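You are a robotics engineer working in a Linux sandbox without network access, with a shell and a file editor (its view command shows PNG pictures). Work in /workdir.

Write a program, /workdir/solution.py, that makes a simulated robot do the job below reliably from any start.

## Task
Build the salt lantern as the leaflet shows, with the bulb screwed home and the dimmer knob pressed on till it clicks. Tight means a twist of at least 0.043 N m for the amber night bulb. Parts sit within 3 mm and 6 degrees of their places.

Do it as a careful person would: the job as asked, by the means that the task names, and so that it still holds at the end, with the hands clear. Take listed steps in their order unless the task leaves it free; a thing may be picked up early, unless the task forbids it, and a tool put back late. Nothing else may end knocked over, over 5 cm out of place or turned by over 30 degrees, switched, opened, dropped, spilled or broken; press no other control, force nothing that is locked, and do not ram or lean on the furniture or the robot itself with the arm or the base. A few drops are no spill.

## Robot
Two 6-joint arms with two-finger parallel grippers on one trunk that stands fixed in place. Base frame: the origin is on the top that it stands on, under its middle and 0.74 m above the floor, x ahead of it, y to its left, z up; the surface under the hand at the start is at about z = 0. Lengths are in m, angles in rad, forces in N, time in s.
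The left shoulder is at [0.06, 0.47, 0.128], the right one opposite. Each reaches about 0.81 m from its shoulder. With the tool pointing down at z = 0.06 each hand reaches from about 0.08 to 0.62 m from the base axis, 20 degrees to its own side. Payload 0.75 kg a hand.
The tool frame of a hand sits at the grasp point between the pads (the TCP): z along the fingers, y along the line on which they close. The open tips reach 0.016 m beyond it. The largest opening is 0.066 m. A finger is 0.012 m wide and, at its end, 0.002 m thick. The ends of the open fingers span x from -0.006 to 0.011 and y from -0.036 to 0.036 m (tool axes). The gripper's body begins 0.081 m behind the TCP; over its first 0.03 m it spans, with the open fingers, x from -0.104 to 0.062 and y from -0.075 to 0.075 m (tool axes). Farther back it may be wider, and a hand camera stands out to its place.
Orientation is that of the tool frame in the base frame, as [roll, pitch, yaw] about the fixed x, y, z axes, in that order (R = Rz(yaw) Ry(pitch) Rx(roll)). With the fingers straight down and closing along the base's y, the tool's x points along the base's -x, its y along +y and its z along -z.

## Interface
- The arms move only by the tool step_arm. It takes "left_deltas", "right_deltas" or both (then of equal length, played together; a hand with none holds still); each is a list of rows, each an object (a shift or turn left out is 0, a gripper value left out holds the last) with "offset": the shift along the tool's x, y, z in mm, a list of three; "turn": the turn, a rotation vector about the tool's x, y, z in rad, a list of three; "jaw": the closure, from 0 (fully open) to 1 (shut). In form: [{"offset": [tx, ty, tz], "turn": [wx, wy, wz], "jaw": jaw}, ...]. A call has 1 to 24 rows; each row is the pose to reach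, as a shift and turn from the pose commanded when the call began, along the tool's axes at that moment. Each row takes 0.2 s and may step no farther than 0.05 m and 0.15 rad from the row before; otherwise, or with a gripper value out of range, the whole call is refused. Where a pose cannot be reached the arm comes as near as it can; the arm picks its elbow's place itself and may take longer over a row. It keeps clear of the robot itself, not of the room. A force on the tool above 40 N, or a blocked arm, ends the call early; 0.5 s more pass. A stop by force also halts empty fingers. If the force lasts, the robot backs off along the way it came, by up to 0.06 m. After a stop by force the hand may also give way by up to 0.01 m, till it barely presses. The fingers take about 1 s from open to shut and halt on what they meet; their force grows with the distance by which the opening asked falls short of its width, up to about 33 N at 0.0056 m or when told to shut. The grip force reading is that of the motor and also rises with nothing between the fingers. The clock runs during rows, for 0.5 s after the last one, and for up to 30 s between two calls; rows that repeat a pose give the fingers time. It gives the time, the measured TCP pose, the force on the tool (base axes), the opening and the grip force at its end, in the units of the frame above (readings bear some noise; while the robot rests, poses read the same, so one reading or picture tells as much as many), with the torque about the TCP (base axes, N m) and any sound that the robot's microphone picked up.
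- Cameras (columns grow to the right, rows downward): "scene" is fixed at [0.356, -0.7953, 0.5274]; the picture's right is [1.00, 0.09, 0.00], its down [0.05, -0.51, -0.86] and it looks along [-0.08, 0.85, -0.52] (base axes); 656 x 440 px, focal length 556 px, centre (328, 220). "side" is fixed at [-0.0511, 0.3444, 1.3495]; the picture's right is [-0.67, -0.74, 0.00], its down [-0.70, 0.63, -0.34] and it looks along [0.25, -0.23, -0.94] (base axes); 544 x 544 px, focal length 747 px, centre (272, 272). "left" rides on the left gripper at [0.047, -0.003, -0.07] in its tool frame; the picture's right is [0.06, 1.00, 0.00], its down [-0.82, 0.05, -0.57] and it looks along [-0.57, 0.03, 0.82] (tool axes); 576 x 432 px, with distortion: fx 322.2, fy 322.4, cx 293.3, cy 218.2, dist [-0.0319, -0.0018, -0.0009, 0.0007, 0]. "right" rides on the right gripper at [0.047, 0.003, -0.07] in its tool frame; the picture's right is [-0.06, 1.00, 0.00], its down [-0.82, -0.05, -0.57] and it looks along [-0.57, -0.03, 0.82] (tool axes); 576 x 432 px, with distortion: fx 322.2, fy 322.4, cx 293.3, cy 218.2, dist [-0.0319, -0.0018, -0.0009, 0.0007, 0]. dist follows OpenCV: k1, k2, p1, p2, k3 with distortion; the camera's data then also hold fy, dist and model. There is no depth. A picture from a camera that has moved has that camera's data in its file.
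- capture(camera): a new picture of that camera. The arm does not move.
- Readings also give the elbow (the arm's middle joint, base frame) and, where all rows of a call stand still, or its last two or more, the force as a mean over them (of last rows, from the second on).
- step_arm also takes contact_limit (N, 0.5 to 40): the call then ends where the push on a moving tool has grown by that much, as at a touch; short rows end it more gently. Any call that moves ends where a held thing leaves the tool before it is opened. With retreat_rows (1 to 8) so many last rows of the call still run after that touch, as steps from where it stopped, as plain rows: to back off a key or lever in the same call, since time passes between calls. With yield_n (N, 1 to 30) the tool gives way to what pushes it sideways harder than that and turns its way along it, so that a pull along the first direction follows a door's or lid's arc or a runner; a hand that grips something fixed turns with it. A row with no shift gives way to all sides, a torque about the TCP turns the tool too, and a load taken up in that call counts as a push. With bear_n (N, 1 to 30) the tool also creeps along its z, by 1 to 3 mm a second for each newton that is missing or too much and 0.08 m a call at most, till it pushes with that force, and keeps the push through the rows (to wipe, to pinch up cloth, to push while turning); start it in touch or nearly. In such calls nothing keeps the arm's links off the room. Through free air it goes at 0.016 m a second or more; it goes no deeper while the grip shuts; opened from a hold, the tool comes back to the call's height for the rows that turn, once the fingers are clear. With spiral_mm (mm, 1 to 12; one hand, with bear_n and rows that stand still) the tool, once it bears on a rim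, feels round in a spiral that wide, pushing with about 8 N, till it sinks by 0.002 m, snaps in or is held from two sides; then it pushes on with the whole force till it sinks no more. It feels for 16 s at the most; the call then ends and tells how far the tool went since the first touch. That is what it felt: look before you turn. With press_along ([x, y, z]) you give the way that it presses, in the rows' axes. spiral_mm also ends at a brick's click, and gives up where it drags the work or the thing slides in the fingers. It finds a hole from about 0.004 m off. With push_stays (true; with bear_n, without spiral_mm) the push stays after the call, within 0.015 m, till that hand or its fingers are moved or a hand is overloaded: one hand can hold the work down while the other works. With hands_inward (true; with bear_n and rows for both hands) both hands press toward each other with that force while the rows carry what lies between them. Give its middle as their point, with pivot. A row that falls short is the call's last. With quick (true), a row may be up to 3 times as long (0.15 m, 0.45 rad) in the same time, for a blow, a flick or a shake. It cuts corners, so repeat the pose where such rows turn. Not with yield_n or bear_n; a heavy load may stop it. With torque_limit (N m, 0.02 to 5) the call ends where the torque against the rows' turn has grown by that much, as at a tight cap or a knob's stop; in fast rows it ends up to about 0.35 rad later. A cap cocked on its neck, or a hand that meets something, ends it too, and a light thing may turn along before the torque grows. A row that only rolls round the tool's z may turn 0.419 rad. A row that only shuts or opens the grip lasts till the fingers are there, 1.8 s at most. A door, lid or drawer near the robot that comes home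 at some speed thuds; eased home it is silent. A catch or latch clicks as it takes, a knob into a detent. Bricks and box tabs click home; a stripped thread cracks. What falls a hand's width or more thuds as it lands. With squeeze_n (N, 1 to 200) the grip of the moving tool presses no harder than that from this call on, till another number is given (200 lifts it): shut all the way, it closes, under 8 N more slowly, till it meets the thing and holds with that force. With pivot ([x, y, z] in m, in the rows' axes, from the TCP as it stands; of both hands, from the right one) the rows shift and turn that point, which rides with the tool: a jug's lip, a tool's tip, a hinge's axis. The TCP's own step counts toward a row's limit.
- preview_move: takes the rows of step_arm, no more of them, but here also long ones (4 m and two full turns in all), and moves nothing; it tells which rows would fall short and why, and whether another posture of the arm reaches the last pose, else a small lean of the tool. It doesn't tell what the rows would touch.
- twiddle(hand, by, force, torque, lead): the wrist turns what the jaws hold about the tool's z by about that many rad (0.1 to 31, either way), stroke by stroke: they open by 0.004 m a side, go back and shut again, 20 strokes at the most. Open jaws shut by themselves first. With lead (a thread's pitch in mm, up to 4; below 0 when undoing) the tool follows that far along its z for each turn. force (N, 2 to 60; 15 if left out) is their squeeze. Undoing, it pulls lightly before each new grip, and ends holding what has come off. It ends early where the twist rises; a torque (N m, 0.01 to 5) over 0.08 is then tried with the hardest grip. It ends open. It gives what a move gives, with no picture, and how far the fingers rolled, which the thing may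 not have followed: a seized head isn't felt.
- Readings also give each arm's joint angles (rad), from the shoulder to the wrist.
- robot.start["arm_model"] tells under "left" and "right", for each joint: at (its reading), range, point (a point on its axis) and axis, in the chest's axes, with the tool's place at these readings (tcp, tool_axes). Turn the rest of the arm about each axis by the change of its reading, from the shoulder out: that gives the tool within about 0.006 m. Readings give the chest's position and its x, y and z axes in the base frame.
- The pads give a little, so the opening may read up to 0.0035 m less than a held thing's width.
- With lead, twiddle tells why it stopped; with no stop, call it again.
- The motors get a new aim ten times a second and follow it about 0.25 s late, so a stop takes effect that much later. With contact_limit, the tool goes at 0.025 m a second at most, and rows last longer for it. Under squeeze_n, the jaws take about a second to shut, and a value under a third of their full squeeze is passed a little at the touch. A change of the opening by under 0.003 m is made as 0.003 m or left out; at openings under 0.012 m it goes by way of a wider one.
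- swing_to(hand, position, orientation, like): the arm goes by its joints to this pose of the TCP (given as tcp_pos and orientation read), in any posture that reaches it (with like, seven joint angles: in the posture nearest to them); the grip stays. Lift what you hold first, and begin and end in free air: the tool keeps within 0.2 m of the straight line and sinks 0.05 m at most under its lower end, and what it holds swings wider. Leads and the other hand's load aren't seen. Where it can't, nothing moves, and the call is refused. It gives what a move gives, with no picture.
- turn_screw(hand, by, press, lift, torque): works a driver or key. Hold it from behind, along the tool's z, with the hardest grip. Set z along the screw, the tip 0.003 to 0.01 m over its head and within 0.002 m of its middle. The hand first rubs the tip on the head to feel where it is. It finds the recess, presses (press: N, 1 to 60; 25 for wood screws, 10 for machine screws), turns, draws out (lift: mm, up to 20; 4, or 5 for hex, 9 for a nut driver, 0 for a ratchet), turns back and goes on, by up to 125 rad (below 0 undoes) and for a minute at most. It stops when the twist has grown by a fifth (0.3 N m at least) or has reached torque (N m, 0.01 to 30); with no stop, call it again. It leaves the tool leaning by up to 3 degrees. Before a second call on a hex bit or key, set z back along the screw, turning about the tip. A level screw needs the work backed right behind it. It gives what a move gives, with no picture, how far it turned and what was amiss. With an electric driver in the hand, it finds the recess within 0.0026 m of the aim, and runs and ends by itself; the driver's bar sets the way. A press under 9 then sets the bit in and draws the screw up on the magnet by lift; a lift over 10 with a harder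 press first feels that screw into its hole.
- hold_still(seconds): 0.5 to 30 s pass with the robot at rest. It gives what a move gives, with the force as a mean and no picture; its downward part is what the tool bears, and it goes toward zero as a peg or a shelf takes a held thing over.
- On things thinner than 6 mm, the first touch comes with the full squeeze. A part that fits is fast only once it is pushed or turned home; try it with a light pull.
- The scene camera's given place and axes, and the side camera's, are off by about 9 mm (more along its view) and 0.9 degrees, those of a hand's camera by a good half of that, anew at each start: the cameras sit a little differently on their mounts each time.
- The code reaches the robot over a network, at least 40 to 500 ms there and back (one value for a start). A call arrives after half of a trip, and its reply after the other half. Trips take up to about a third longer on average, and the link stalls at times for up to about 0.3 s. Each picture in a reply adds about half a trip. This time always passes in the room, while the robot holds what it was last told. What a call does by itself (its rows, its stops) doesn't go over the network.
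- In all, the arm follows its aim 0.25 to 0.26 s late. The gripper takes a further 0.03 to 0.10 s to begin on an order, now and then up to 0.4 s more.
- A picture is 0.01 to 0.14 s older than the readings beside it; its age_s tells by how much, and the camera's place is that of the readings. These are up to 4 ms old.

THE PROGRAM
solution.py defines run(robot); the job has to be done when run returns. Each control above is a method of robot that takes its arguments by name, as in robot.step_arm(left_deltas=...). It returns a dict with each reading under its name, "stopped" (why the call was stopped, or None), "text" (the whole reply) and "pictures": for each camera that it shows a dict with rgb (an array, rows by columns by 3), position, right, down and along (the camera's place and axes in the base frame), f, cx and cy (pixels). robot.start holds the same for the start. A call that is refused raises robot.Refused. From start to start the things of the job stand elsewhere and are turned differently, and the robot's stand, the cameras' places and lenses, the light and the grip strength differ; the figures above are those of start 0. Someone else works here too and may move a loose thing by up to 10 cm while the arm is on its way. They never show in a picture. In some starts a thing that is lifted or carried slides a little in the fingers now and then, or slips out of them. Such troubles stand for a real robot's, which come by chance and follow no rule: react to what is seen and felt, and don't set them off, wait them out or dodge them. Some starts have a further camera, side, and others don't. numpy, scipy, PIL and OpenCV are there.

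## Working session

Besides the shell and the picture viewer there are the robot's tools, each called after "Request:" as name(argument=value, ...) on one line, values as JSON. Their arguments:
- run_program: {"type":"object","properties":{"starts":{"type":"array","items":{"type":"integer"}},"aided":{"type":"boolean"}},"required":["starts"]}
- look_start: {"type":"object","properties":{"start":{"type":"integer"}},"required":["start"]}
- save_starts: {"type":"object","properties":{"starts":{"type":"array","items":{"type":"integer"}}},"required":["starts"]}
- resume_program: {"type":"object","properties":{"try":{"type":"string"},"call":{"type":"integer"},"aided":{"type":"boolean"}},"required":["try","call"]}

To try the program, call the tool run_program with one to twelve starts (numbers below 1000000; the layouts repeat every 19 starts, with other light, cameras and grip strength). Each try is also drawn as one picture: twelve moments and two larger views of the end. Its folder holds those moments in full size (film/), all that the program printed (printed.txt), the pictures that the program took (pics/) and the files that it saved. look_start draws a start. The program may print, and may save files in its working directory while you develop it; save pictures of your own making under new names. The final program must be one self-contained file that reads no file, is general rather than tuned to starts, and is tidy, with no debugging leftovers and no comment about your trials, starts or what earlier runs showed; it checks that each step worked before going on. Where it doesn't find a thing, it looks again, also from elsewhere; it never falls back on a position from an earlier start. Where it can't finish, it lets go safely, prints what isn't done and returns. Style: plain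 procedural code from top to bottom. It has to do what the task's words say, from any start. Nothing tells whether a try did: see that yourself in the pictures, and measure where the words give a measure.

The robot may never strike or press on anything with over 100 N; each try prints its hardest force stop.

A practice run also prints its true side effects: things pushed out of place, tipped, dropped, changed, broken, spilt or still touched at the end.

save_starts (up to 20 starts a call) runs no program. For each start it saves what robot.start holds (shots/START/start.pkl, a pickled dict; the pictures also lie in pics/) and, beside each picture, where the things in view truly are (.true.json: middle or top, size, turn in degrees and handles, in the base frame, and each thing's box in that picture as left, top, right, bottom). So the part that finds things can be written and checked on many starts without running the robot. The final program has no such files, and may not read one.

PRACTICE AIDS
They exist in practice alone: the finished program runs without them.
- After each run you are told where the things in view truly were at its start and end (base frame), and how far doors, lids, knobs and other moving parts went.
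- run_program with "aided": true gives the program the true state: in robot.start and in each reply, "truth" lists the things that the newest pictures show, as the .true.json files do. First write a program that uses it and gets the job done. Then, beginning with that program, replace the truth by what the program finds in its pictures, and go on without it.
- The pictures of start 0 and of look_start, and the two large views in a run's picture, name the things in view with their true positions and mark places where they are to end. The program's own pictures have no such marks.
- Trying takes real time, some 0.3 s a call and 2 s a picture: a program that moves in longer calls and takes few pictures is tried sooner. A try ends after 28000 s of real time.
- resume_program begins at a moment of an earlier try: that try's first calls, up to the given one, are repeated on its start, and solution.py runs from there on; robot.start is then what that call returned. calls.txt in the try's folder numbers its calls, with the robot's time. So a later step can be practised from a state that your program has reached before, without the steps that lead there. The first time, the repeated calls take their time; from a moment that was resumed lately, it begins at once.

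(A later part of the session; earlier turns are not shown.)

```bash
cd /workdir; cat src/i_handle.py
```

```text
# ---------------------------------------------------------------- taking

SQUEEZE = {'bulb': 15}


def is_aloft(f):
    """Whether a part is being handed over."""
    return f['least'][2] > 2 * MM


def find_close(job, views, name):
    """Finds a part that is a few millimetres from where it was thought to be."""
    f, kind = job['scene'][name], kind_of(name)
    at = world_of(job['scene'], name)
    aloft = is_aloft(f)
    steps = np.r_[0, np.arange(-10.5, 11, 1.5) if aloft else np.arange(-21, 22, 1.5)] * MM
    yaws = np.r_[0, np.arange(-40, 41, 5)] if kind == 'bulb' else np.r_[0, np.arange(-9, 10, 1.5)] * (kind not in LOOSE)
    x, y, z, yaw = grid_of(steps, steps, steps if aloft else [0.0], [0.0] if aloft or not yaws.any() else yaws * DEG)
    middle = apply(at, SHAPES[kind]['solids'][0, :3])
    poses = likely_poses(job, views, name, pose(middle) @ flat(x, y, z, yaw) @ pose(-middle) @ at, 5)
    doubt = np.maximum(f['doubt'], (f['least'] > 0) * doubt_of(2, 1, 1, 1))
    best = try_poses(job, views, name, [at, *poses], doubt, (6, 3))[0]
    if best['support'] > 0.6 and best['count'] > 25:
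        f.update(at=best['at'], guess=best['at'], missing=False, support=best['support'])


def eye_up(job, name, *hands):
    """Looks at a thing, and makes sure that it is where it was or close by."""
    views = look(job, *hands)
    f = job['scene'][name]
    if f['support'] < 0.72 and f['count'] > (60 if name == 'plinth' else 11):
        find_close(job, views, name)
        demand(not f['missing'], f'the {kind_of(name)} is not where it was')
    return views


def draw_back(job, hand, gap, distance, upward=0.0):
    """Opens the fingers and draws the hand back along them."""
    set_jaw(job, hand, min(WIDEST, gap))
    tool = true_tool(job, hand)
    slide(job, hand, pose(distance * unit(upward * UP - tool[:3, 2])) @ tool, 0.006)


def pick_up(job, name, hand, hold):
    """Takes a part with this grip (in its own axes)."""
    scene, kind = job['scene'], kind_of(name)
    back = depth_of(kind, hold) + 0.012
    job['failed grips'].append(world_of(scene, name) @ hold)
    set_jaw(job, hand, OPENING[kind])
    far, near = (joints_to(job, hand, world_of(scene, name) @ hold @ shift(z=-back - more)) for more in (0.018, 0.004))
    demand(travel(job, hand, far if np.isfinite(strain_of(far)) else near), f'there is no way to the {kind}')
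    views = eye_up(job, name, hand)
    if kind == 'bulb' and not is_aloft(scene[name]):
        check_ends(job, views)
    for _ in range(2):
        slide(job, hand, world_of(scene, name) @ hold @ shift(z=-back), 0.004)
        eye_up(job, name, hand)
        target = world_of(scene, name) @ hold
        aside = np.linalg.norm(apply(inv(target), true_tool(job, hand)[:3, 3])[:2])
        if aside < 0.004:
            break
    demand(aside < 0.01, f'the hand does not get in line with the {kind}')
    scene[name]['missing'] = scene[name]['count'] > 30 and scene[name]['support'] < 0.68
    demand(not scene[name]['missing'], f'what lies there does not look like the {kind}')
    arrived = glide(job, hand, joints_to(job, hand, np.array([target @ shift(z=-d) for d in (back - 0.008, back / 2, 0)])),
                    0.004, free=False)
    off = apply(inv(true_tool(job, hand)) @ target, PAD) - PAD
    if arrived and np.linalg.norm(off) < 0.007:
        set_jaw(job, hand, 0.0, squeeze_n=SQUEEZE.get(kind, 200))
        send(job, hand, [job[hand]['aim']] * 3)
        if abs(job[hand]['gap'] + 0.0015 - WIDTH[kind]) < 0.004:
            put(job, name, pose(off * (1, 0, 1)) @ inv(hold), 0.0, hand)
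            scene[name]['width'], job['failed grips'] = job[hand]['gap'], []
            return
    draw_back(job, hand, OPENING[kind], back)
    raise Setback(f'the fingers did not get hold of the {kind}')


def lift(job, hand, rise, stride=0.006):
    return slide(job, hand, shift(z=rise) @ true_tool(job, hand), stride)


def held_at(job, name):
    f = job['scene'][name]
    return true_tool(job, f['parent']) @ f['carried']


def hand_over(job, name, seats, rise):
    """Passes a held part to the other hand, for a grip that suits one of the seats."""
    scene, kind = job['scene'], kind_of(name)
    held = scene[name]
    giver, taker = held['parent'], OTHER[held['parent']]
    _, _, tool, hold = plan_passing(job, name, [(0.0, giver, inv(held['at']))], seats, rise)
    demand(tool is not None and park(job, taker) and travel(job, giver, joints_to(job, giver, tool)),
           f'the {kind} cannot be handed over')
    views = look(job, giver)
    if kind == 'bulb':
        check_ends(job, views)
    put(job, name, inv(scene['board']['at']) @ held_at(job, name), doubt_of(2.5, 2.5, 1.5, 0 if kind in LOOSE else 1.5))
    try:
        pick_up(job, name, taker, hold)
    except Setback:
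        scene[name] = held
        raise
    draw_back(job, giver, OPENING[kind], depth_of(kind, inv(held['at'])) + 0.035)
    look(job, taker)
    park(job, giver)


# ---------------------------------------------------------------- placing
# For each kind: the depths under the rim that its foot is brought to on its way in, and the depth that proves it in.

ENTRY = {'knob': ((-2, 1, 4), 1.8), 'reflector': ((-2, 3, 8), 4), 'bulb': ((-2, 2, 6), 2.5), 'post': ((-1, 6, 10), 6.5),
         'tile': ((-2, 3, 8), 4), 'roof': ((-2, 3, 8), 4), 'dome': ((-2, 3, 7), 4)}
ASIDES = MM * np.array([(0, 0), (0, 0), (1, 0), (-1, 0), (0, 1), (0, -1)])


def joints_for(job, name, poses):
    """The readings at which the held part has these poses, in the plinth's axes."""
    f = job['scene'][name]
    return joints_to(job, f['parent'], world_of(job['scene'], 'plinth') @ np.array(poses) @ inv(f['carried']))


def carry(job, name, poses, stride=0.0015, **options):
    return glide(job, job['scene'][name]['parent'], joints_for(job, name, poses), stride, **options)


def off_seat(job, name, seat):
    """Where the held part is, in its seat's axes."""
    return six_of(inv(world_of(job['scene'], 'plinth') @ seat) @ held_at(job, name))


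def rim_of(kind):
    """Points, in a part's axes, around where it first meets what takes it."""
    half = MM * np.array({'tile': (8, 46), 'roof': (74, 74), 'reflector': (27, 27), 'dome': (27, 27)}.get(kind, (15, 15)))
    return np.array([(a * half[0], b * half[1], z) for a, b in CORNERS for z in (0.0, 0.008)])


def watch(job, name, spots):
    """Brings the free hand's camera to see the spots from across the line of sight of the working hand's."""
    hand = job['scene'][name]['parent']
    sight = spots.mean(0) - world_of(job['scene'], hand + ' eye')[:3, 3]
    angles = np.array((30, 45, 60, 120, 135, 150) if kind_of(name) == 'tile' else (30, 50, 70, 90, 110, 130, 150))
    avoid = job['watched from'].setdefault(name, [])
    go_to_look(job, OTHER[hand], spots, (0.20, 0.24, 0.29), np.array([30, 38, 22, 48]) * DEG,
               np.arctan2(sight[1], sight[0]) + np.r_[angles, -angles] * DEG, avoid)
    avoid.append(world_of(job['scene'], OTHER[hand] + ' eye')[:3, 3])


def way_in(kind, toward, depths):
    """A part's poses, in its seat's axes, with its lowest point at these depths (mm) under the rim that takes it.
    It leans toward the shoulder and rights itself as it sinks, which keeps every joint moving one way. A post goes in
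    corner first and is drawn into that corner of its hole."""
    depths, entry = np.array(depths, float), seats_of(kind)[1]
    if kind == 'post':
        corner = np.sign(toward) * (1, 1, 0)
        lean = np.interp(depths, (-24, -1, 6, 11, 14), (20, 14, 9.5, 3, 0)) * DEG
        inside = np.interp(depths, (-1, 6, 10, 14), (4, -3, -2, 0.6)) * MM
        return np.array([pose((0.0136 - u) * corner + (entry - d * MM) * UP, rot(a * unit(np.cross(UP, corner))))
                         @ pose(-0.013 * corner) for d, a, u in zip(depths, lean, inside)])
    axis = spun(30 * DEG, 2) @ unit(np.cross(UP, toward))
    return np.array([pose((entry - d * MM) * UP, rot((ENTRY[kind][0][-1] - d) * 0.2 * DEG * axis)) for d in depths])


def depth_in(job, name, seat):
    """How far the held part is under the rim: a post with its lowest corner, a tile and the roof with their highest."""
    kind = kind_of(name)
    half = {'post': (0.013, 0.013), 'tile': (0, 0.043), 'roof': (POST_REACH, POST_REACH)}.get(kind, (0, 0))
    heights = apply(nudge(off_seat(job, name, seat)), np.c_[np.array(CORNERS) * half, np.zeros(4)])[:, 2]
    return seats_of(kind)[1] - (heights.min() if kind == 'post' else heights.max())


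def choose_lean(job, name, seat):
    """The way, in the seat's axes, that the part is best leant on its way in."""
    hand, kind = job['scene'][name]['parent'], kind_of(name)
    toward = unit(apply(inv(world_of(job['scene'], 'plinth') @ seat), SHOULDER[hand]) * (1, 1, 0))
    solids, balls = fixed_obstacles(job, hand, name), hand_balls(job[hand]['gap'])
    options = []
    for angle in (0, 45, -45, 90, -90, 135, -135, 180):
        q = joints_for(job, name, seat @ way_in(kind, spun(angle * DEG, 2) @ toward, (-20, -8, 3, ENTRY[kind][0][-1])))
        room = clearances(job, hand, q, solids, balls).min()
        options.append((min(strain_of(q).max(), 50) + abs(angle) / 60 + 4 * max(0, 1 - room / 0.009) ** 2, angle))
    return spun(min(options)[1] * DEG, 2) @ toward


def on_posts(job, kind, seat):
    """A tile's or the roof's seat, moved to where the tops of its posts really are."""
    if kind not in ('tile', 'roof'):
        return seat
    posts = [(seats_of('post', k)[0][0], job['scene'][job['built']['post', k]]['at']) for k in range(4)]
    tops = np.array([[apply(at, POST_HIGH * UP)[:2] @ (1, 1j) for at in pair] for pair in posts])
    meant, real = tops[np.abs(tops[:, 0] - seat[:2, 3] @ (1, 1j)) < 0.08].T
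    yaw = np.angle(((real - real.mean()) * (meant - meant.mean()).conj()).sum())
    return flat(real.mean().real, real.mean().imag, 0.0, yaw) @ shift(-meant.mean().real, -meant.mean().imag) @ seat


def enter(job, name, seat, toward, aside):
    """Tries once to bring the held part's foot into its seat; tells whether it went in."""
    f, kind = job['scene'][name], kind_of(name)
    hand, (depths, enough) = f['parent'], ENTRY[kind]
    for _ in range(3):
        hover = on_posts(job, kind, seat) @ shift(*aside) @ way_in(kind, toward, (-20, -8))
        carry(job, name, hover[:1], 0.006)
        carry(job, name, hover[1:])
        eye_up(job, 'plinth', hand, OTHER[hand])
        demand(not f['missing'], f'the {kind} is not seen in the hand')
        goal = on_posts(job, kind, seat) @ shift(*aside)
        off = off_seat(job, name, goal @ way_in(kind, toward, [-8])[0])
        is_over = np.linalg.norm(off[:2]) < (0.004 if kind == 'post' else 0.002)
        if is_over and abs(off[2]) < 0.005 and np.linalg.norm(off[3:]) < 2.5 * DEG:
            break
    demand(np.linalg.norm(off[:3]) < 0.008, f'the {kind} cannot be brought over its place')
    carry(job, name, goal @ way_in(kind, toward, depths), free=False, rest=2)
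    look(job, hand, OTHER[hand])
    return not f['missing'] and depth_in(job, name, seat) > enough * MM


def lower(job, name, seat):
    """Lowers the entered part, upright, on to its seat; tells whether it got there."""
    start = off_seat(job, name, seat)[2]
    if start > 0.016:
        heights = np.linspace(start, 0.008, int(start / 0.02) + 2)[1:]
        if not carry(job, name, [seat @ shift(z=z) for z in heights], 0.003, free=False, contact_limit=16):
            return False
    return carry(job, name, [seat @ shift(z=-0.001)], 0.002, free=False, rest=2)


def draw_out(job, name, seat):
    """Lifts the held part clear of the rim."""
    hand = job['scene'][name]['parent']
    lift(job, hand, max(0, seats_of(kind_of(name))[1] - off_seat(job, name, seat)[2]) + 0.012, 0.003)
    if job[hand]['lost']:
        lift(job, hand, 0.02)
        renew_aim(job, hand)


def insert(job, name, seat):
    """Brings the held part into its seat, and keeps hold of it."""
    scene, kind = job['scene'], kind_of(name)
    hand, entry = scene[name]['parent'], seats_of(kind)[1]
    toward = choose_lean(job, name, seat)
    park(job, OTHER[hand])
    demand(travel(job, hand, joints_for(job, name, seat @ way_in(kind, toward, [-22]))[0]),
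           f'there is no way to carry the {kind}')
    watch(job, name, apply(world_of(scene, 'plinth') @ seat @ shift(z=entry + MM), rim_of(kind)))
    for aside in ASIDES:
        if enter(job, name, seat, toward, aside):
            if kind == 'bulb':
                carry(job, name, [seat @ shift(z=entry - 0.008)], free=False)
                return
            if lower(job, name, on_posts(job, kind, seat)) or (kind == 'knob' and job['clicked']):
                look(job, hand, OTHER[hand])
                if off_seat(job, name, seat)[2] < (0.015 if kind == 'tile' else 0.005):
                    return
        draw_out(job, name, seat)
        demand(plan_seat(job, name, world_of(scene, 'plinth') @ seat[None], entry + 0.012)[1] is not None,
               f'the {kind} has swung in the fingers')
    raise Setback(f'the {kind} does not go in')


def let_go(job, name, at, parent='plinth'):
    """Leaves the held part at this pose."""
    f, kind = job['scene'][name], kind_of(name)
    put(job, name, at, doubt_of(1, 2, 1, 0 if kind in LOOSE else 1), parent, doubt_of(0.4, 0.4, 0.3, 0.3))
    draw_back(job, f['parent'], WIDTH[kind] + 0.014, depth_of(kind, inv(f['at'])) + 0.015, 1.0)


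def unbuild(job, name):
    """Takes a part for loose again, where it is."""
    scene = job['scene']
    job['built'] = {seat: other for seat, other in job['built'].items() if other != name}
    job['clicked'] &= name != 'knob'
    missing = scene[name]['missing']
    put(job, name, inv(scene['board']['at']) @ world_of(scene, name), doubt_of(2, 2, 2, 0 if name in LOOSE else 2),
        least=doubt_of(2, 1, 2, 0 if name in LOOSE else 2))
    scene[name]['missing'] = missing


def free_places(job, hand, reach):
    """Level places on the mat and the table with this much room round them."""
    solids = obstacles(job, hand)
    solids = solids[solids[:, 2] + solids[:, 14] > 0.01]
    points = np.column_stack(grid_of(np.arange(-0.26, 0.12, 0.025), np.arange(-0.38, 0.39, 0.025), [0.0]))
    places = []
    for point in on_board(job, *points):
        level, inside = level_at(job, point)
        if reach < abs(inside) < 0.5 and depth_to(solids, point[None] + 0.015 * UP)[0] > reach + 0.05:
            places.append(point + level * UP)
    return np.reshape(places, (-1, 3))


def set_aside(job, name):
    """Puts the held part down on a free place, if possible the right way up."""
    scene, kind = job['scene'], kind_of(name)
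    hand = scene[name]['parent']
    places = free_places(job, hand, {'post': 0.03, 'tile': 0.05, 'roof': 0.09}.get(kind, 0.025))
    rests = np.array([spin @ rest @ roll for rest in RESTS[kind] for spin in ROUND[::2]
                      for roll in (spins_of(kind)[::3] if abs(rest[2, 2]) < 0.5 else ROUND[:1])])
    poses = (pose(places)[:, None] @ rests).reshape(-1, 4, 4)
    tools = shift(z=0.003) @ poses @ inv(scene[name]['at'])
    costs = (reach_cost(job, hand, tools, 0.03) + 6 * np.abs(poses[:, 2, 2] - RESTS[kind][0][2, 2])
             + 20 * np.linalg.norm(poses[:, :2, 3] - (0.27, 0.25 * np.sign(SHOULDER[hand][1])), axis=1)
             + 3 * (1 + tools[:, 2, 2]))
    costs[np.argsort(costs)[600:]] = np.inf
    _, i = cheapest_clear(job, hand, tools, costs, 0.03, fixed_obstacles(job, hand, name), hand_balls(OPENING[kind]))
    demand(i is not None and park(job, OTHER[hand]) and travel(job, hand, joints_to(job, hand, shift(z=0.03) @ tools[i])),
           f'there is no place to put the {kind} down')
    look(job, hand)
    down = inv(world_of(scene, 'plinth')) @ np.array([shift(z=z) @ poses[i] for z in (0.008, -0.001)])
    carry(job, name, down, 0.003, free=False, rest=2)
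    let_go(job, name, inv(scene['board']['at']) @ poses[i], 'board')
    unbuild(job, name)
```

```bash
cd /workdir; cat src/j_steps.py
```

```text
# ---------------------------------------------------------------- the steps

COUNT = {'knob': 1, 'reflector': 1, 'bulb': 1, 'post': 4, 'tile': 4, 'roof': 1, 'dome': 1}
TIGHT = 0.065
PITCH = 2.8
STROKE = 3.2


def open_seats(job, kind):
    return [k for k in range(COUNT[kind]) if (kind, k) not in job['built']]


def world_seats(job, kind, k):
    """A seat's equal poses in the world's axes, and the height from which a part is brought down to it."""
    seats, entry = seats_of(kind, k)
    return world_of(job['scene'], 'plinth') @ seats, entry + 0.012


def find_again(job, name):
    """Searches for a thing that is gone, beginning where it was last seen. It may have been moved, or have fallen."""
    if not is_lost(job, name):
        return True
    fallen = name not in job['scene']
    last = (job['last seen'].get(name, job['scene']['board']['at']) if fallen else world_of(job['scene'], name))[:3, 3]
    if fallen or kind_of(name) in BOXES:
        return find_fallen(job, name, last) or (name in LOOSE and find_things(job, [name]))
    return find_things(job, [name], last) or (name in LOOSE and find_fallen(job, name, last))


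def make_room(job, name):
    """Moves a loose part that lies close to this one to a free place; tells whether there was one."""
    def middle(part):
        return apply(world_of(job['scene'], part), SHAPES[kind_of(part)]['solids'][0, :3])

    near = [(np.linalg.norm(middle(other) - middle(name)), other) for other in LOOSE
            if other != name and is_known(job, other) and other not in job['built'].values()]
    for distance, other in sorted(near):
        ways = ways_to_take(job, other) if distance < 0.08 else []
        if ways:
            park(job, OTHER[ways[0][1]])
            pick_up(job, other, *ways[0][1:])
            lift(job, ways[0][1], 0.03)
            look(job, ways[0][1])
            set_aside(job, other)
            return True
    return False


def take_part(job, kind):
    """Takes up the next part: for the open seat that is hardest to reach, the one that suits it best."""
    if kind == 'bulb' and kind in job['scene']:
        job['scene'][kind]['missing'] = True
    names = [name for name in PARTS if kind_of(name) == kind and name not in job['built'].values()]
    names = [name for name in names if find_again(job, name)]
    demand(names, f'the {kind} is not to be found')
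    names = [name for name in names if job['scene'][name].get('fallen')] or names
    plans = [min([(*plan_grip(job, name, *world_seats(job, kind, k)), name, k) for name in names], key=lambda plan: plan[0])
             for k in open_seats(job, kind)]
    cost, hand, hold, name, k = max(plans, key=lambda plan: plan[0])
    if cost > 6:
        relay = plan_relay(job, name, *world_seats(job, kind, k))
        cost, hand, hold = min((cost, hand, hold), relay, key=lambda plan: plan[0])
    if cost > 25 and make_room(job, name):
        raise Setback(f'another part lay in the way of the {kind}')
    if hand:
        park(job, OTHER[hand])
        pick_up(job, name, hand, hold)
    elif kind == 'tile' and abs(world_of(job['scene'], name)[2, 0]) > 0.5:
        hand = raise_tile(job, name)
    else:
        forget(job, name)
        raise Setback(f'the {kind} seems to lie where the hands cannot take it')
    job['meant for'] = k
    lift(job, hand, 0.03)
    look(job, hand)
    return name


def seat_for(job, name):
    """The number and pose of an open seat that the held part can be brought to with the present grip, or None."""
    kind = kind_of(name)
    if kind == 'bulb' and job['scene'][name]['at'][2, 2] > -np.cos(7 * DEG):
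        return None
    options = [(*plan_seat(job, name, *world_seats(job, kind, k)), k) for k in open_seats(job, kind)]
    cost, i, k = min(options, key=lambda option: option[0] - 3 * (option[2] == job['meant for']))
    return (k, seats_of(kind, k)[0][i]) if cost < 8 else None


def turn_bulb(job, hand, angle):
    """Turns the bulb between the fingers by this angle at most; tells whether the twist rose."""
    reply = take_in(job, job['robot'].twiddle(hand=hand, by=angle, force=SQUEEZE['bulb'], torque=TIGHT,
                                              lead=PITCH * np.sign(angle)))
    lose_aim(job, hand)
    return 'twist' in str(reply['stopped'])


def off_home(job, name, seat):
    """How far a part that was let go is from its seat: sideways, above, and in lean."""
    off = six_of(inv(seat) @ job['scene'][name]['at'])
    return np.linalg.norm(off[:2]), off[2], np.linalg.norm(off[3:5])


def build_in(job, kind):
    """Brings one part of this kind to its seat. The bulb gets its first turn."""
    scene = job['scene']
    if held_part(job) and kind_of(held_part(job)) != kind:
        set_aside(job, held_part(job))
    name = held_part(job) or take_part(job, kind)
    for _ in range(3):
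        if not seat_for(job, name):
            hand_over(job, name, *world_seats(job, kind, job['meant for']))
    demand(seat_for(job, name), f'no grip was found that suits the {kind}')
    (k, seat), hand = seat_for(job, name), scene[name]['parent']
    insert(job, name, seat)
    if kind == 'bulb':
        park(job, OTHER[hand])
        turn_bulb(job, hand, 2 * np.pi)
    let_go(job, name, seat @ shift(z=0.005 * (kind == 'bulb')))
    job['built'][kind, k] = name
    look(job, hand, OTHER[hand])
    aside, above, lean = off_home(job, name, seat)
    unseen = scene[name]['missing'] or (kind == 'dome' and scene[name]['support'] < 0.7)
    if unseen or aside > 0.004 or above > (0.011 if kind == 'bulb' else 0.004) or lean > 6 * DEG:
        unbuild(job, name)
        raise Setback(f'the {kind} is not home')


def come_over(job, name, point, aims, costs, gap):
    """Brings the hand that suits best over a point of a part and looks at it; gives that hand and the best of the aims
    (tool poses from the point)."""
    tools, options = pose(apply(world_of(job['scene'], name), point)) @ aims, []
    for hand in HANDS:
        way = np.abs(joints_to(job, hand, tools) - job[hand]['q']).sum(1)
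        totals, solids = costs + reach_cost(job, hand, tools, 0.03) + 0.3 * way, fixed_obstacles(job, hand, name)
        options.append((*cheapest_clear(job, hand, tools, totals, 0.03, solids, hand_balls(gap)), hand))
    _, i, hand = min(options, key=lambda option: option[0])
    demand(i is not None and park(job, OTHER[hand]), f'the {name} is out of reach')
    set_jaw(job, hand, gap, squeeze_n=200)
    demand(travel(job, hand, joints_to(job, hand, shift(z=0.02 + gap / 2) @ tools[i])), f'there is no way to the {name}')
    try:
        eye_up(job, name, hand)
    except Setback:
        unbuild(job, name)
        raise
    return hand, aims[i]


def press_knob(job):
    """Presses the knob with the shut fingertips, ever harder, till it clicks."""
    tilts = np.repeat([0, -12, 12, -24, 24], len(ROUND)) * DEG
    aims = np.tile(ROUND, (5, 1, 1)) @ pose(axes=DOWN @ spun(tilts, 1)) @ pose(-TIP)
    hand, aim = come_over(job, 'knob', 0.016 * UP, aims, 8 * tilts ** 2, 0.0)
    target = pose(apply(world_of(job['scene'], 'knob'), 0.016 * UP)) @ aim
    slide(job, hand, shift(z=0.004) @ target, 0.004)
    steer(job, hand, target, TIP)
    slide(job, hand, shift(z=-0.002) @ target, 0.0015, free=False)
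    for _ in range(8):
        if job['clicked'] or job['reply'][hand + '_force'][2] > 31 or not bear_down(job, hand, 5, TIP):
            break
    lift(job, hand, 0.03)
    demand(job['clicked'], 'the knob did not click')


def roll_wrist(job, hand, angle, sink=0.0, **options):
    """Rolls the hand with its last joint till that reads this angle, and lets it sink so far meanwhile."""
    arm = job[hand]
    step = np.r_[(joints_to(job, hand, shift(z=-sink) @ true_tool(job, hand)) - arm['q'])[:5], angle - arm['q'][5]]
    return send(job, hand, np.linspace(arm['aim'], arm['aim'] + step, int(abs(step[5]) / 0.14) + 2)[1:], **options)


def run_bulb_down(job, hand, height):
    """Turns the loose bulb in strokes of the wrist, till it is nearly this much lower."""
    sink = PITCH * MM * STROKE / (2 * np.pi)
    for _ in range(min(3, int((height - 0.001) / sink))):
        roll_wrist(job, hand, -STROKE / 2)
        set_jaw(job, hand, 0.0, squeeze_n=SQUEEZE['bulb'])
        send(job, hand, [job[hand]['aim']] * 2)
        is_loose = roll_wrist(job, hand, STROKE / 2, sink, torque_limit=1.5 * TIGHT)
        set_jaw(job, hand, OPENING['bulb'])
        if not is_loose:
            break
    roll_wrist(job, hand, -STROKE / 2)


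def tighten_bulb(job):
    """Screws the bulb down till the twist has risen twice running, and looks whether it is home. If it jammed before,
    it is first turned back."""
    scene, seat = job['scene'], seats_of('bulb')[0][0]
    hand, aim = come_over(job, 'bulb', 0.041 * UP, ROUND @ pose(PAD[2] * UP, DOWN), 0.0, OPENING['bulb'])
    target = pose(apply(world_of(scene, 'plinth'), (scene['bulb']['at'][2, 3] + 0.041) * UP)) @ aim
    slide(job, hand, shift(z=0.01) @ target, 0.005)
    slide(job, hand, target, 0.003)
    steer(job, hand, target, PAD * UP, 0.5 * MM)
    if job['jammed']:
        turn_bulb(job, hand, -3.0)
    else:
        run_bulb_down(job, hand, off_home(job, 'bulb', seat)[1])
    risen = turn_bulb(job, hand, 5.0) and turn_bulb(job, hand, 1.5) and true_tool(job, hand)[2, 3] > target[2, 3] - 0.022
    put(job, 'bulb', seat, doubt_of(0.5, 3, 0.5, 0), 'plinth', doubt_of(0.3, 0.3, 0.3, 0))
    draw_back(job, hand, OPENING['bulb'], 0.04)
    spots = apply(world_of(scene, 'bulb'), np.outer((0.015, 0.04, 0.06), UP))
    go_to_look(job, OTHER[hand], spots, (0.2, 0.25), np.array([30, 40]) * DEG)
    eye_up(job, 'bulb', OTHER[hand], hand)
    job['tight'] = risen and off_home(job, 'bulb', seat)[1] < 0.002
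    job['jammed'] = risen and not job['tight']
    demand(job['tight'], 'the bulb is not screwed home')


def whats_left(job):
    """The steps that are not done, in the leaflet's order."""
    steps = []
    for kind in COUNT:
        steps += [kind] * len(open_seats(job, kind))
        steps += ['pressing the knob'] * (kind == 'knob' and not job['clicked'])
        steps += ['tightening the bulb'] * (kind == 'bulb' and not job['tight'])
    return steps


def do_step(job, step):
    demand(find_again(job, 'plinth'), 'the plinth is not to be found')
    if step == 'pressing the knob':
        press_knob(job)
    elif step == 'tightening the bulb':
        tighten_bulb(job)
    else:
        build_in(job, step)


def attempt(job, action, *arguments):
    """Tells whether an action went through."""
    try:
        action(job, *arguments)
    except (Setback, job['robot'].Refused) as setback:
        print(f'Setback: {setback}.')
        return False
    return True


def run(robot):
    job = new_job(robot)
    setbacks = 0 if attempt(job, survey) else np.inf
    while whats_left(job) and setbacks < 9:
        setbacks = 0 if attempt(job, do_step, whats_left(job)[0]) else setbacks + 1
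        held = held_part(job)
        if held and (setbacks == 9 or (setbacks % 3 == 0 and kind_of(held) != 'tile')):
            attempt(job, set_aside, held)
    for hand in HANDS:
        attempt(job, park, hand)
    print('Not done: ' + ', '.join(whats_left(job)) + '.' if whats_left(job) else 'The lantern is built.')
```

```bash
cd /workdir; cat src/f_see.py
```

```text
# ---------------------------------------------------------------- the hands' cameras

def finger_shape(side):
    """The edges of a finger that its own camera sees; y counts from the pad's face."""
    tip, near, far, inner, outer = MM * np.array([(7.42, 2.21, 16), (7.42, 0, 16), (-2.32, 0, 16), (-26.12, 6.61, -50),
                                                  (14.79, 17.69, -20)]) * (1, side, 1)
    face = unit((1, 0, -1))
    return shape([edge(tip, outer, face, face, 0.1 * MM), edge(near, far, face, face, 0.1 * MM)[6:36:3],
                  edge(far, inner, face, face, 0.1 * MM)])


def fit_mount(shots, given):
    """Finds the camera's place on the hand from the outlines of the fingers in (view, gap) shots."""
    scene = {'mount': frame(given, doubt_of(3, 5.5, 0.4, 0.4))}
    for k, (_, gap) in enumerate(shots):
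        scene[f'eye {k}'] = frame(np.eye(4), parent='mount')
        for side in (-1, 1):
            scene[f'finger {k} {side}'] = {**frame(shift(y=side * gap / 2), form=finger_shape(side)), 'only in': f'eye {k}'}
    views = {f'eye {k}': {**view, 'blind': np.zeros_like(view['blind'])} for k, (view, _) in enumerate(shots)}
    best = (0, given)
    offsets = np.column_stack(grid_of((0, -4, 4), (0, -4, 4), (0, -7, 7))) * MM
    for offset in offsets[np.argsort(np.linalg.norm(offsets, axis=1))]:
        scene['mount']['at'] = given @ pose(offset)
        fit(scene, views, (14, 6, 3))
        support = np.mean([f['support'] for f in scene.values() if f['form'] is not None])
        best = max(best, (support, scene['mount']['at']), key=lambda pair: pair[0])
        if support > 0.85:
            break
    return best


def mask_fingers(view, mount, gap):
    outline = MM * np.array([(-30.4, 7.8, -62), (-2.3, 0, 16), (7.4, 0, 16), (7.4, 2.2, 16), (14.8, 17.7, -20),
                             (17, 19, -21), (17, 75, -21)]) + (0, gap / 2, 0)
    mask = np.zeros_like(view['blind'])
    for side in (-1, 1):
        pixels = project(view, apply(inv(mount), outline * (1, side, 1)))
        beyond = view['centre'][0] + 900 * side
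        pixels = np.vstack([pixels, (beyond, pixels[-1, 1]), (beyond, 900), (pixels[0, 0], 900)])
        cv2.fillPoly(mask, [np.rint(pixels).astype(np.int32)], 1)
    view['blind'] = cv2.dilate(mask, np.ones((9, 9), np.uint8))
    return view


def take_view(job, hand):
    arm, reply = job[hand], listen(job, job['robot'].capture(camera=hand))
    arm['view'] = mask_fingers(make_view(reply['pictures'][hand]), arm['mount'], arm['gap'])
    return arm['view']


# ---------------------------------------------------------------- looking

def copy_of(scene):
    return {name: dict(f) for name, f in scene.items()}


def evidence(f):
    """How much speaks for a fitted frame: its edge points that found a step, less some of those that did not."""
    return f['count'] * (f['support'] - 0.35)


def locate_hand(job, hand, view):
    """Finds the hand's camera among the known things and corrects the fix by it."""
    age_fix(job, hand)
    place_arms(job)
    eye, doubt = hand + ' eye', tool_doubt(job, hand)
    base = copy_of(job['scene'])
    for name, f in base.items():
        if chain(base, name)[-1] in HANDS or not f.get('landmark'):
            f.update(use=0, doubt=np.zeros(6))
    base[hand]['doubt'] = np.maximum(2 * doubt, doubt_of(3, 3, 1, 1))
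    span = int(2.5 * view['focal'][0] * (doubt[3:5].max() + doubt[:2].max() / 0.25))
    best = None
    for wide in (False, True):
        guesses = [np.eye(4)]
        if wide or span > 8:
            guesses = camera_guesses(base, eye, view, int(np.clip(span, 18, 48)), np.clip(3 * doubt[5], 1.5 * DEG, 7 * DEG),
                                     0.007 * wide)
        for guess in guesses:
            scene = copy_of(base)
            scene[hand]['at'] = world_of(base, eye) @ guess @ inv(base[eye]['at'])
            fit(scene, {eye: view}, (12, 6, 3) if wide or span > 8 else (7, 3))
            if best is None or evidence(scene[eye]) > evidence(best[eye]):
                best = scene
            if best[eye]['support'] > 0.8:
                break
        if best[eye]['support'] > 0.72 or best[eye]['count'] < 40:
            break
    if best[eye]['support'] < 0.58 or best[eye]['count'] < 40:
        return False
    sighting = inv(best['board']['at']) @ best[hand]['at'], best[hand]['spread']
    if correct_fix(job, hand, *sighting):
        return True
    if best[eye]['support'] < 0.75 or best[eye]['count'] < 200:
        return False
    job['spread'][FIX_OF[hand], FIX_OF[hand]] += np.diag(0.3 * ARM_DOUBT) ** 2
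    return correct_fix(job, hand, *sighting)


def is_held(f):
    return f['parent'] in HANDS and f['form'] is not None


def slip_doubt(kind):
    """How far a held part may shift along and about the tool's axes. The dome can roll every way between the pads."""
    sizes = {'tile': (1.5, 0.1, 1.5, 0.2, 2, 0.2), 'dome': (1.5, 0.4, 1.5, 4, 5, 4)}.get(kind, (1.5, 0.4, 1.5, 0.8, 2, 0.8))
    return np.array(sizes) * (MM, MM, MM, DEG, DEG, DEG)


def slid(kind, gripped, at):
    """The nearest to this pose in the hand that a held part can reach by sliding and swinging along the pads."""
    is_free = slip_doubt(kind) > (MM, MM, MM, DEG, DEG, DEG)
    return pose(PAD) @ nudge(is_free * six_of(pose(-PAD) @ at @ inv(gripped) @ pose(PAD))) @ pose(-PAD) @ gripped


def unsunk(kind, at):
    """This pose of a part, raised if it would else reach into the table."""
    solids, slope = SHAPES[kind]['solids'], np.abs(at[2, :3])
    down = np.where(solids[:, 6] > 0, solids[:, 3] * np.hypot(*slope[:2]) + solids[:, 5] * slope[2], solids[:, 3:6] @ slope)
    return shift(z=max(0, (down - apply(at, solids[:, :3])[:, 2]).max())) @ at


def refit(job, views, reaches=(6, 3)):
    """Fits all things to these pictures. A thing that is in sight but not where it was is marked 'missing'.
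    A held thing may have slid along the pads; its 'carried' pose also takes up the error of the hand's own."""
    place_arms(job)
    scene = copy_of(job['scene'])
    for hand in HANDS:
        scene[hand]['doubt'] = tool_doubt(job, hand)
    for name, f in job['scene'].items():
        if is_held(f):
            pads, on_pads = f['parent'] + ' pads', pose(-PAD) @ f['gripped']
            guess = slid(kind_of(name), f['gripped'], f['at']) @ inv(on_pads)
            scene[pads] = {**frame(guess, slip_doubt(kind_of(name)), parent=f['parent']), 'at': f['at'] @ inv(on_pads)}
            scene[name].update(parent=pads, at=on_pads, doubt=np.zeros(6))
    fit(scene, views, reaches)
    for name, f in job['scene'].items():
        if f['use'] and f['form'] is not None:
            new = scene[name]
            f.update(count=new['count'], support=new['support'], spread=new['spread'])
            if new['count'] < 12:
                continue
            f['missing'] = new['support'] < 0.45
            if (f['doubt'].any() or is_held(f)) and not f['missing']:
                at = inv(world_of(scene, f['parent'])) @ world_of(scene, name)
                at = unsunk(kind_of(name), at) if name in PARTS and f['parent'] == 'board' else at
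                f.update(at=at, guess=at, carried=inv(world_of(job['scene'], f['parent'])) @ world_of(scene, name),
                         doubt=np.minimum(f['doubt'], np.maximum(2 * np.sqrt(np.diag(new['spread'])), f['least'])))


def try_poses(job, views, name, poses, doubt, reaches=(10, 5, 3)):
    """Fits one thing from each of these poses (in the world's axes). Gives the fitted frames, best first."""
    base = copy_of(job['scene'])
    for other, f in base.items():
        f.update(use=f['use'] * (name in chain(base, other)), doubt=np.zeros(6))
    parent = base[name]['parent'] if name in base else 'board'
    tries = []
    for at in poses:
        scene = {**copy_of(base), name: frame(inv(world_of(base, parent)) @ at, doubt, SHAPES[kind_of(name)], parent)}
        fit(scene, views, reaches)
        tries.append(scene[name])
    return sorted(tries, key=evidence, reverse=True)


def likely_poses(job, views, name, poses, count, slack=5):
    """Of many poses near the first, those at which a thing's edges lie best on the edges of the pictures."""
    scene = {n: {**f, 'use': 0} for n, f in job['scene'].items()}
    scene[name] = frame(poses[0], form=SHAPES[kind_of(name)])
    scores = np.zeros(len(poses))
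    for eye, view in views.items():
        back = inv(world_of(scene, eye))
        points, tangents = outline_of(scene[name]['form'], apply(inv(back @ poses[0]), np.zeros(3)))
        clear = ~hidden_by(scene[name]['form']['solids'], points, apply(inv(back @ poses[0]), np.zeros(3)), -0.3 * MM)
        points, tangents = (rows[clear][::clear.sum() // 120 + 1] for rows in (points, tangents))
        pixels = project(view, apply(back @ poses, points))
        way = project(view, apply(back @ poses, points + 0.1 * MM * tangents)) - pixels
        scores += edge_score(view, pixels, way[..., ::-1] * (1, -1), slack)
    solid = SHAPES[kind_of(name)]['solids'][0]
    marks = apply(poses, [solid[:3] + solid[3:6], solid[:3] - solid[3:6]])
    return poses[best_few(scores, marks.reshape(-1, 6), 0.003, count)]


def follow_slip(job, views, name):
    """Finds a held thing anew if it has slid or swung between the pads."""
    f, kind = job['scene'][name], kind_of(name)
    place_arms(job)
    at, doubt, reaches = f['at'], doubt_of(2, 2, 1.5, 1.5), (6, 3)
    best = try_poses(job, views, name, [world_of(job['scene'], name)], doubt, reaches)[0]
    if kind == 'dome':
        doubt, reaches = doubt_of(2, 2, 5, 0), (10, 6, 3)
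    for enough, swings in ((0.8, (-24, 25, 1.2)), (0.55, (-100, 101, 2))):
        if best['support'] > enough or best['count'] < 12:
            break
        x, z, swing = grid_of(*[np.r_[0, np.arange(*span)] for span in ((-9, 10, 1.5), (-8, 22, 1.5), swings)])
        slips = pose(np.c_[x, 0 * x, z] * MM + PAD, spun(swing * DEG, 1)) @ pose(-PAD)
        poses = job['scene'][f['parent']]['at'] @ slips @ at
        found = try_poses(job, views, name, [poses[0], *likely_poses(job, views, name, poses, 6)], doubt, reaches)[0]
        if evidence(found) > evidence(best) + 5 and found['support'] > 0.55:
            best, f['at'] = found, slid(kind, f['gripped'], found['at'])


def check_ends(job, views):
    """The bulb's glass looks much the same from both ends. If its cap tells otherwise, its pose is turned round."""
    f, at = job['scene']['bulb'], world_of(job['scene'], 'bulb')
    same, other = (try_poses(job, views, 'bulb', [each @ shift(z=z * MM) for z in (0, -3, 3)], doubt_of(2, 3, 2, 0),
                             (10, 6, 3))[0] for each in (at, at @ END_FOR_END))
    if other['support'] > max(0.75, same['support'] + 0.08) and evidence(other) > evidence(same) + 6:
        f.update({key: other['at'] for key in ('at', 'guess', 'gripped', 'carried')}, missing=False)
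        raise Setback('the bulb is the other way round')


def look(job, *hands):
    views = {hand + ' eye': take_view(job, hand) for hand in hands}
    for hand in hands:
        job[hand]['located'] = locate_hand(job, hand, views[hand + ' eye'])
    trusted = {hand + ' eye': views[hand + ' eye'] for hand in hands if job[hand]['located'] or hand == hands[0]}
    if held_part(job):
        follow_slip(job, trusted, held_part(job))
    refit(job, trusted)
    return views


def put(job, name, at, doubt, parent='board', least=None, landmark=False):
    """Enters a thing in the scene. Its doubt never sinks under the least, since it may shift between pictures."""
    job['scene'][name] = {**frame(at, doubt, SHAPES[kind_of(name)], parent), 'landmark': landmark, 'missing': False,
                          'least': np.zeros(6) + (doubt if least is None else least), 'count': 0, 'support': 0.0,
                          'carried': at, 'gripped': at}


def share_seen(job, hand, camera, spots):
    """The share of the spots that this hand's camera would see from that pose."""
    view, scene = job[hand]['view'], job['scene']
    seen = apply(inv(camera), spots)
    keep = in_sight(view, project(view, seen), 15) & (seen[:, 2] > 0.03)
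    for name, f in scene.items():
        if f['form'] is not None and not f.get('missing') and kind_of(chain(scene, name)[-1]) != hand:
            back = inv(world_of(scene, name))
            keep[keep] = ~hidden_by(f['form']['solids'], apply(back, spots[keep]), apply(back, camera[:3, 3]), -MM)
    return keep.mean()


def go_to_look(job, hand, spots, distances, heights, bearings=None, avoid=()):
    """Takes the hand to where its camera sees most of the spots. Distances, heights (angles above the level) and
    bearings (of the line of sight) are listed best first; avoid lists camera places that were tried before."""
    spots = np.atleast_2d(spots)
    arm = job[hand]
    around = np.arange(-9, 9) * 20 * DEG
    far, high, bearing, roll = grid_of(distances, heights, around if bearings is None else bearings, around)
    cost = 0.25 * (np.argmax(far[:, None] == np.array(distances), 1) + np.argmax(high[:, None] == np.array(heights), 1))
    axes = spun(bearing, 2) @ spun(np.pi / 2 + high, 1) @ spun(roll, 2)
    cameras = pose(spots.mean(0) - far[:, None] * axes[:, :, 2], axes @ spun(-0.27, 0))
    q = joints_to(job, hand, cameras @ inv(arm['mount']))
    cost = cost + strain_of(q) + 0.12 * np.abs(q - arm['q']).sum(1)
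    for place in avoid:
        cost += 3 * (np.linalg.norm(cameras[:, :3, 3] - place, axis=1) < 0.5 * far)
    solids, balls = obstacles(job, hand), np.vstack([hand_balls(arm['gap']), load_balls(job, hand)])
    good = []
    for i in np.argsort(cost)[:500]:
        if not np.isfinite(cost[i]) or (len(good) > 2 and cost[i] > sorted(good)[1][0]):
            break
        if clearances(job, hand, q[i], solids, balls)[0] > 0.02:
            good.append((cost[i] + 5 * (1 - share_seen(job, hand, cameras[i], spots)), i))
    return any(travel(job, hand, q[i]) for _, i in sorted(good)[:3])


# ---------------------------------------------------------------- finding the board and the plinth

def top_marks(form, highest=1.0, most=150):
    rows = form['edges']
    rows = rows[(rows[:, 8] > 0.9) & (rows[:, 2] <= highest)]
    return rows[::len(rows) // most + 1]


def stock_board(job, at):
    job['fix'][48:] = at[0, 3], at[1, 3], yaw_of(at)
    job['scene']['sides']['at'] = shift(y=at[1, 3])
    put(job, 'board', at, 0.0, None, landmark=True)
    for k, place in enumerate(POSTS_AT):
        put(job, f'post {k}', shift(*place, MAT_TOP), doubt_of(1, 0, 0.15, 1.5), least=doubt_of(0.3, 0, 0.1, 0.5),
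            landmark=True)
    for k, place in enumerate(TILES_AT):
        put(job, f'tile {k}', shift(*place, MAT_TOP), doubt_of(1, 0, 0.15, 0.7), least=doubt_of(0.3, 0, 0.1, 0.3),
            landmark=True)
    put(job, 'roof', shift(*ROOF_AT), doubt_of(1.5, 0, 0, 1), least=doubt_of(0.5, 0, 0, 0.3), landmark=True)


def find_board(job, hand, view):
    eye, tries = hand + ' eye', []
    camera = world_of(job['scene'], eye)
    for at in search(view, camera, top_marks(SHAPES['board'], most=400), 0.0, np.arange(-12, 13, 2) * DEG,
                     (0.2, 0.48, -0.22, 0.28), 6, 5):
        trial = {**job, 'scene': copy_of(job['scene']), 'fix': job['fix'].copy()}
        del trial['scene']['unknown']
        stock_board(trial, at)
        scene = trial['scene']
        scene[hand]['doubt'] = doubt_of(15, 15, 4, 4)
        uses = {name: f['use'] for name, f in scene.items()}
        for reaches, low_only in (((14, 8), True), ((12, 6, 3), False)):
            for name, f in scene.items():
                f['use'] = uses[name] * (name == 'board' or not low_only)
            fit(scene, {eye: view}, reaches)
        tries.append(scene)
        if scene[eye]['support'] > 0.75 and scene[eye]['count'] > 300:
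            break
    scene = max(tries, key=lambda s: evidence(s[eye]))
    if scene[eye]['support'] < 0.6 or scene[eye]['count'] < 200:
        return False
    del job['scene']['unknown']
    stock_board(job, scene['board']['at'])
    correct_fix(job, hand, inv(scene['board']['at']) @ scene[hand]['at'], scene[hand]['spread'])
    place_arms(job)
    return True


def find_plinth(job, hand, view):
    poses = search(view, world_of(job['scene'], hand + ' eye'), top_marks(SHAPES['plinth'], 0.01), MAT_TOP + PLINTH_HIGH,
                   np.arange(0, 360, 3) * DEG, (0.12, 0.52, -0.25, 0.32), 6)
    views, doubt = {hand + ' eye': view}, doubt_of(6, 0, 0, 4)
    at = job['scene']['board']['at'] @ try_poses(job, views, 'plinth', poses, doubt)[0]['at']
    best, second = try_poses(job, views, 'plinth', [at @ turn(z=k * np.pi / 2) for k in range(4)], doubt, (4, 3))[:2]
    if best['support'] < 0.65 or best['count'] < 110 or evidence(best) < evidence(second) + 15:
        return False
    put(job, 'plinth', best['at'], doubt_of(1.2, 0, 0, 0.6), landmark=True)
    return True


def new_job(robot):
    job = {'robot': robot, 'dice': np.random.default_rng(0), 'fix': np.zeros(51), 'last seen': {}, 'built': {},
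           'watched from': {}, 'looked from': [], 'failed grips': [], 'meant for': 0,
           'clicked': False, 'tight': False, 'jammed': False,
           'spread': np.diag(np.r_[ARM_DOUBT, ARM_DOUBT, 0.1, 0.1, 0.2] ** 2),
           'scene': {'room': frame(np.eye(4), form=room_shape(), use=0),
                     'sides': frame(shift(y=-0.05), form=sides_shape(), use=0),
                     'unknown': frame(np.eye(4), use=0, form=shape(solids=[block(0.3, 0, 0.6, 1.0, 0, 0.14),
                                                                           block(0.72, 0, 0.4, 0.9, 0, 0.27)]))}}
    for hand in HANDS:
        view = make_view(robot.start['pictures'][hand])
        mount = inv(read_tool(robot.start, hand)) @ view['given']
        job[hand] = {'located': False, 'given mount': mount, 'mount': mount, 'view': view}
    take_in(job, robot.start)
    for hand in HANDS:
        job[hand]['seen at'] = job[hand]['q']
        lose_aim(job, hand)
    return job


def park(job, hand):
    side = np.sign(SHOULDER[hand][1])
    goal = joints_of(hand, pose((0.32, 0.45 * side, 0.27), spun(170 * DEG, 1)))
    return np.abs(goal - job[hand]['q']).max() < 0.1 or travel(job, hand, goal)


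def on_board(job, *points):
    return apply(job['scene']['board']['at'], np.array(points, float))


def calibrate_camera(job, hand):
    arm, shots = job[hand], []
    for gap in (0.024, WIDEST):
        set_jaw(job, hand, gap)
        shots.append((take_view(job, hand), arm['gap']))
    support, arm['mount'] = fit_mount(shots, arm['given mount'])
    mask_fingers(arm['view'], arm['mount'], arm['gap'])
    place_arms(job)
    return support > 0.75
```

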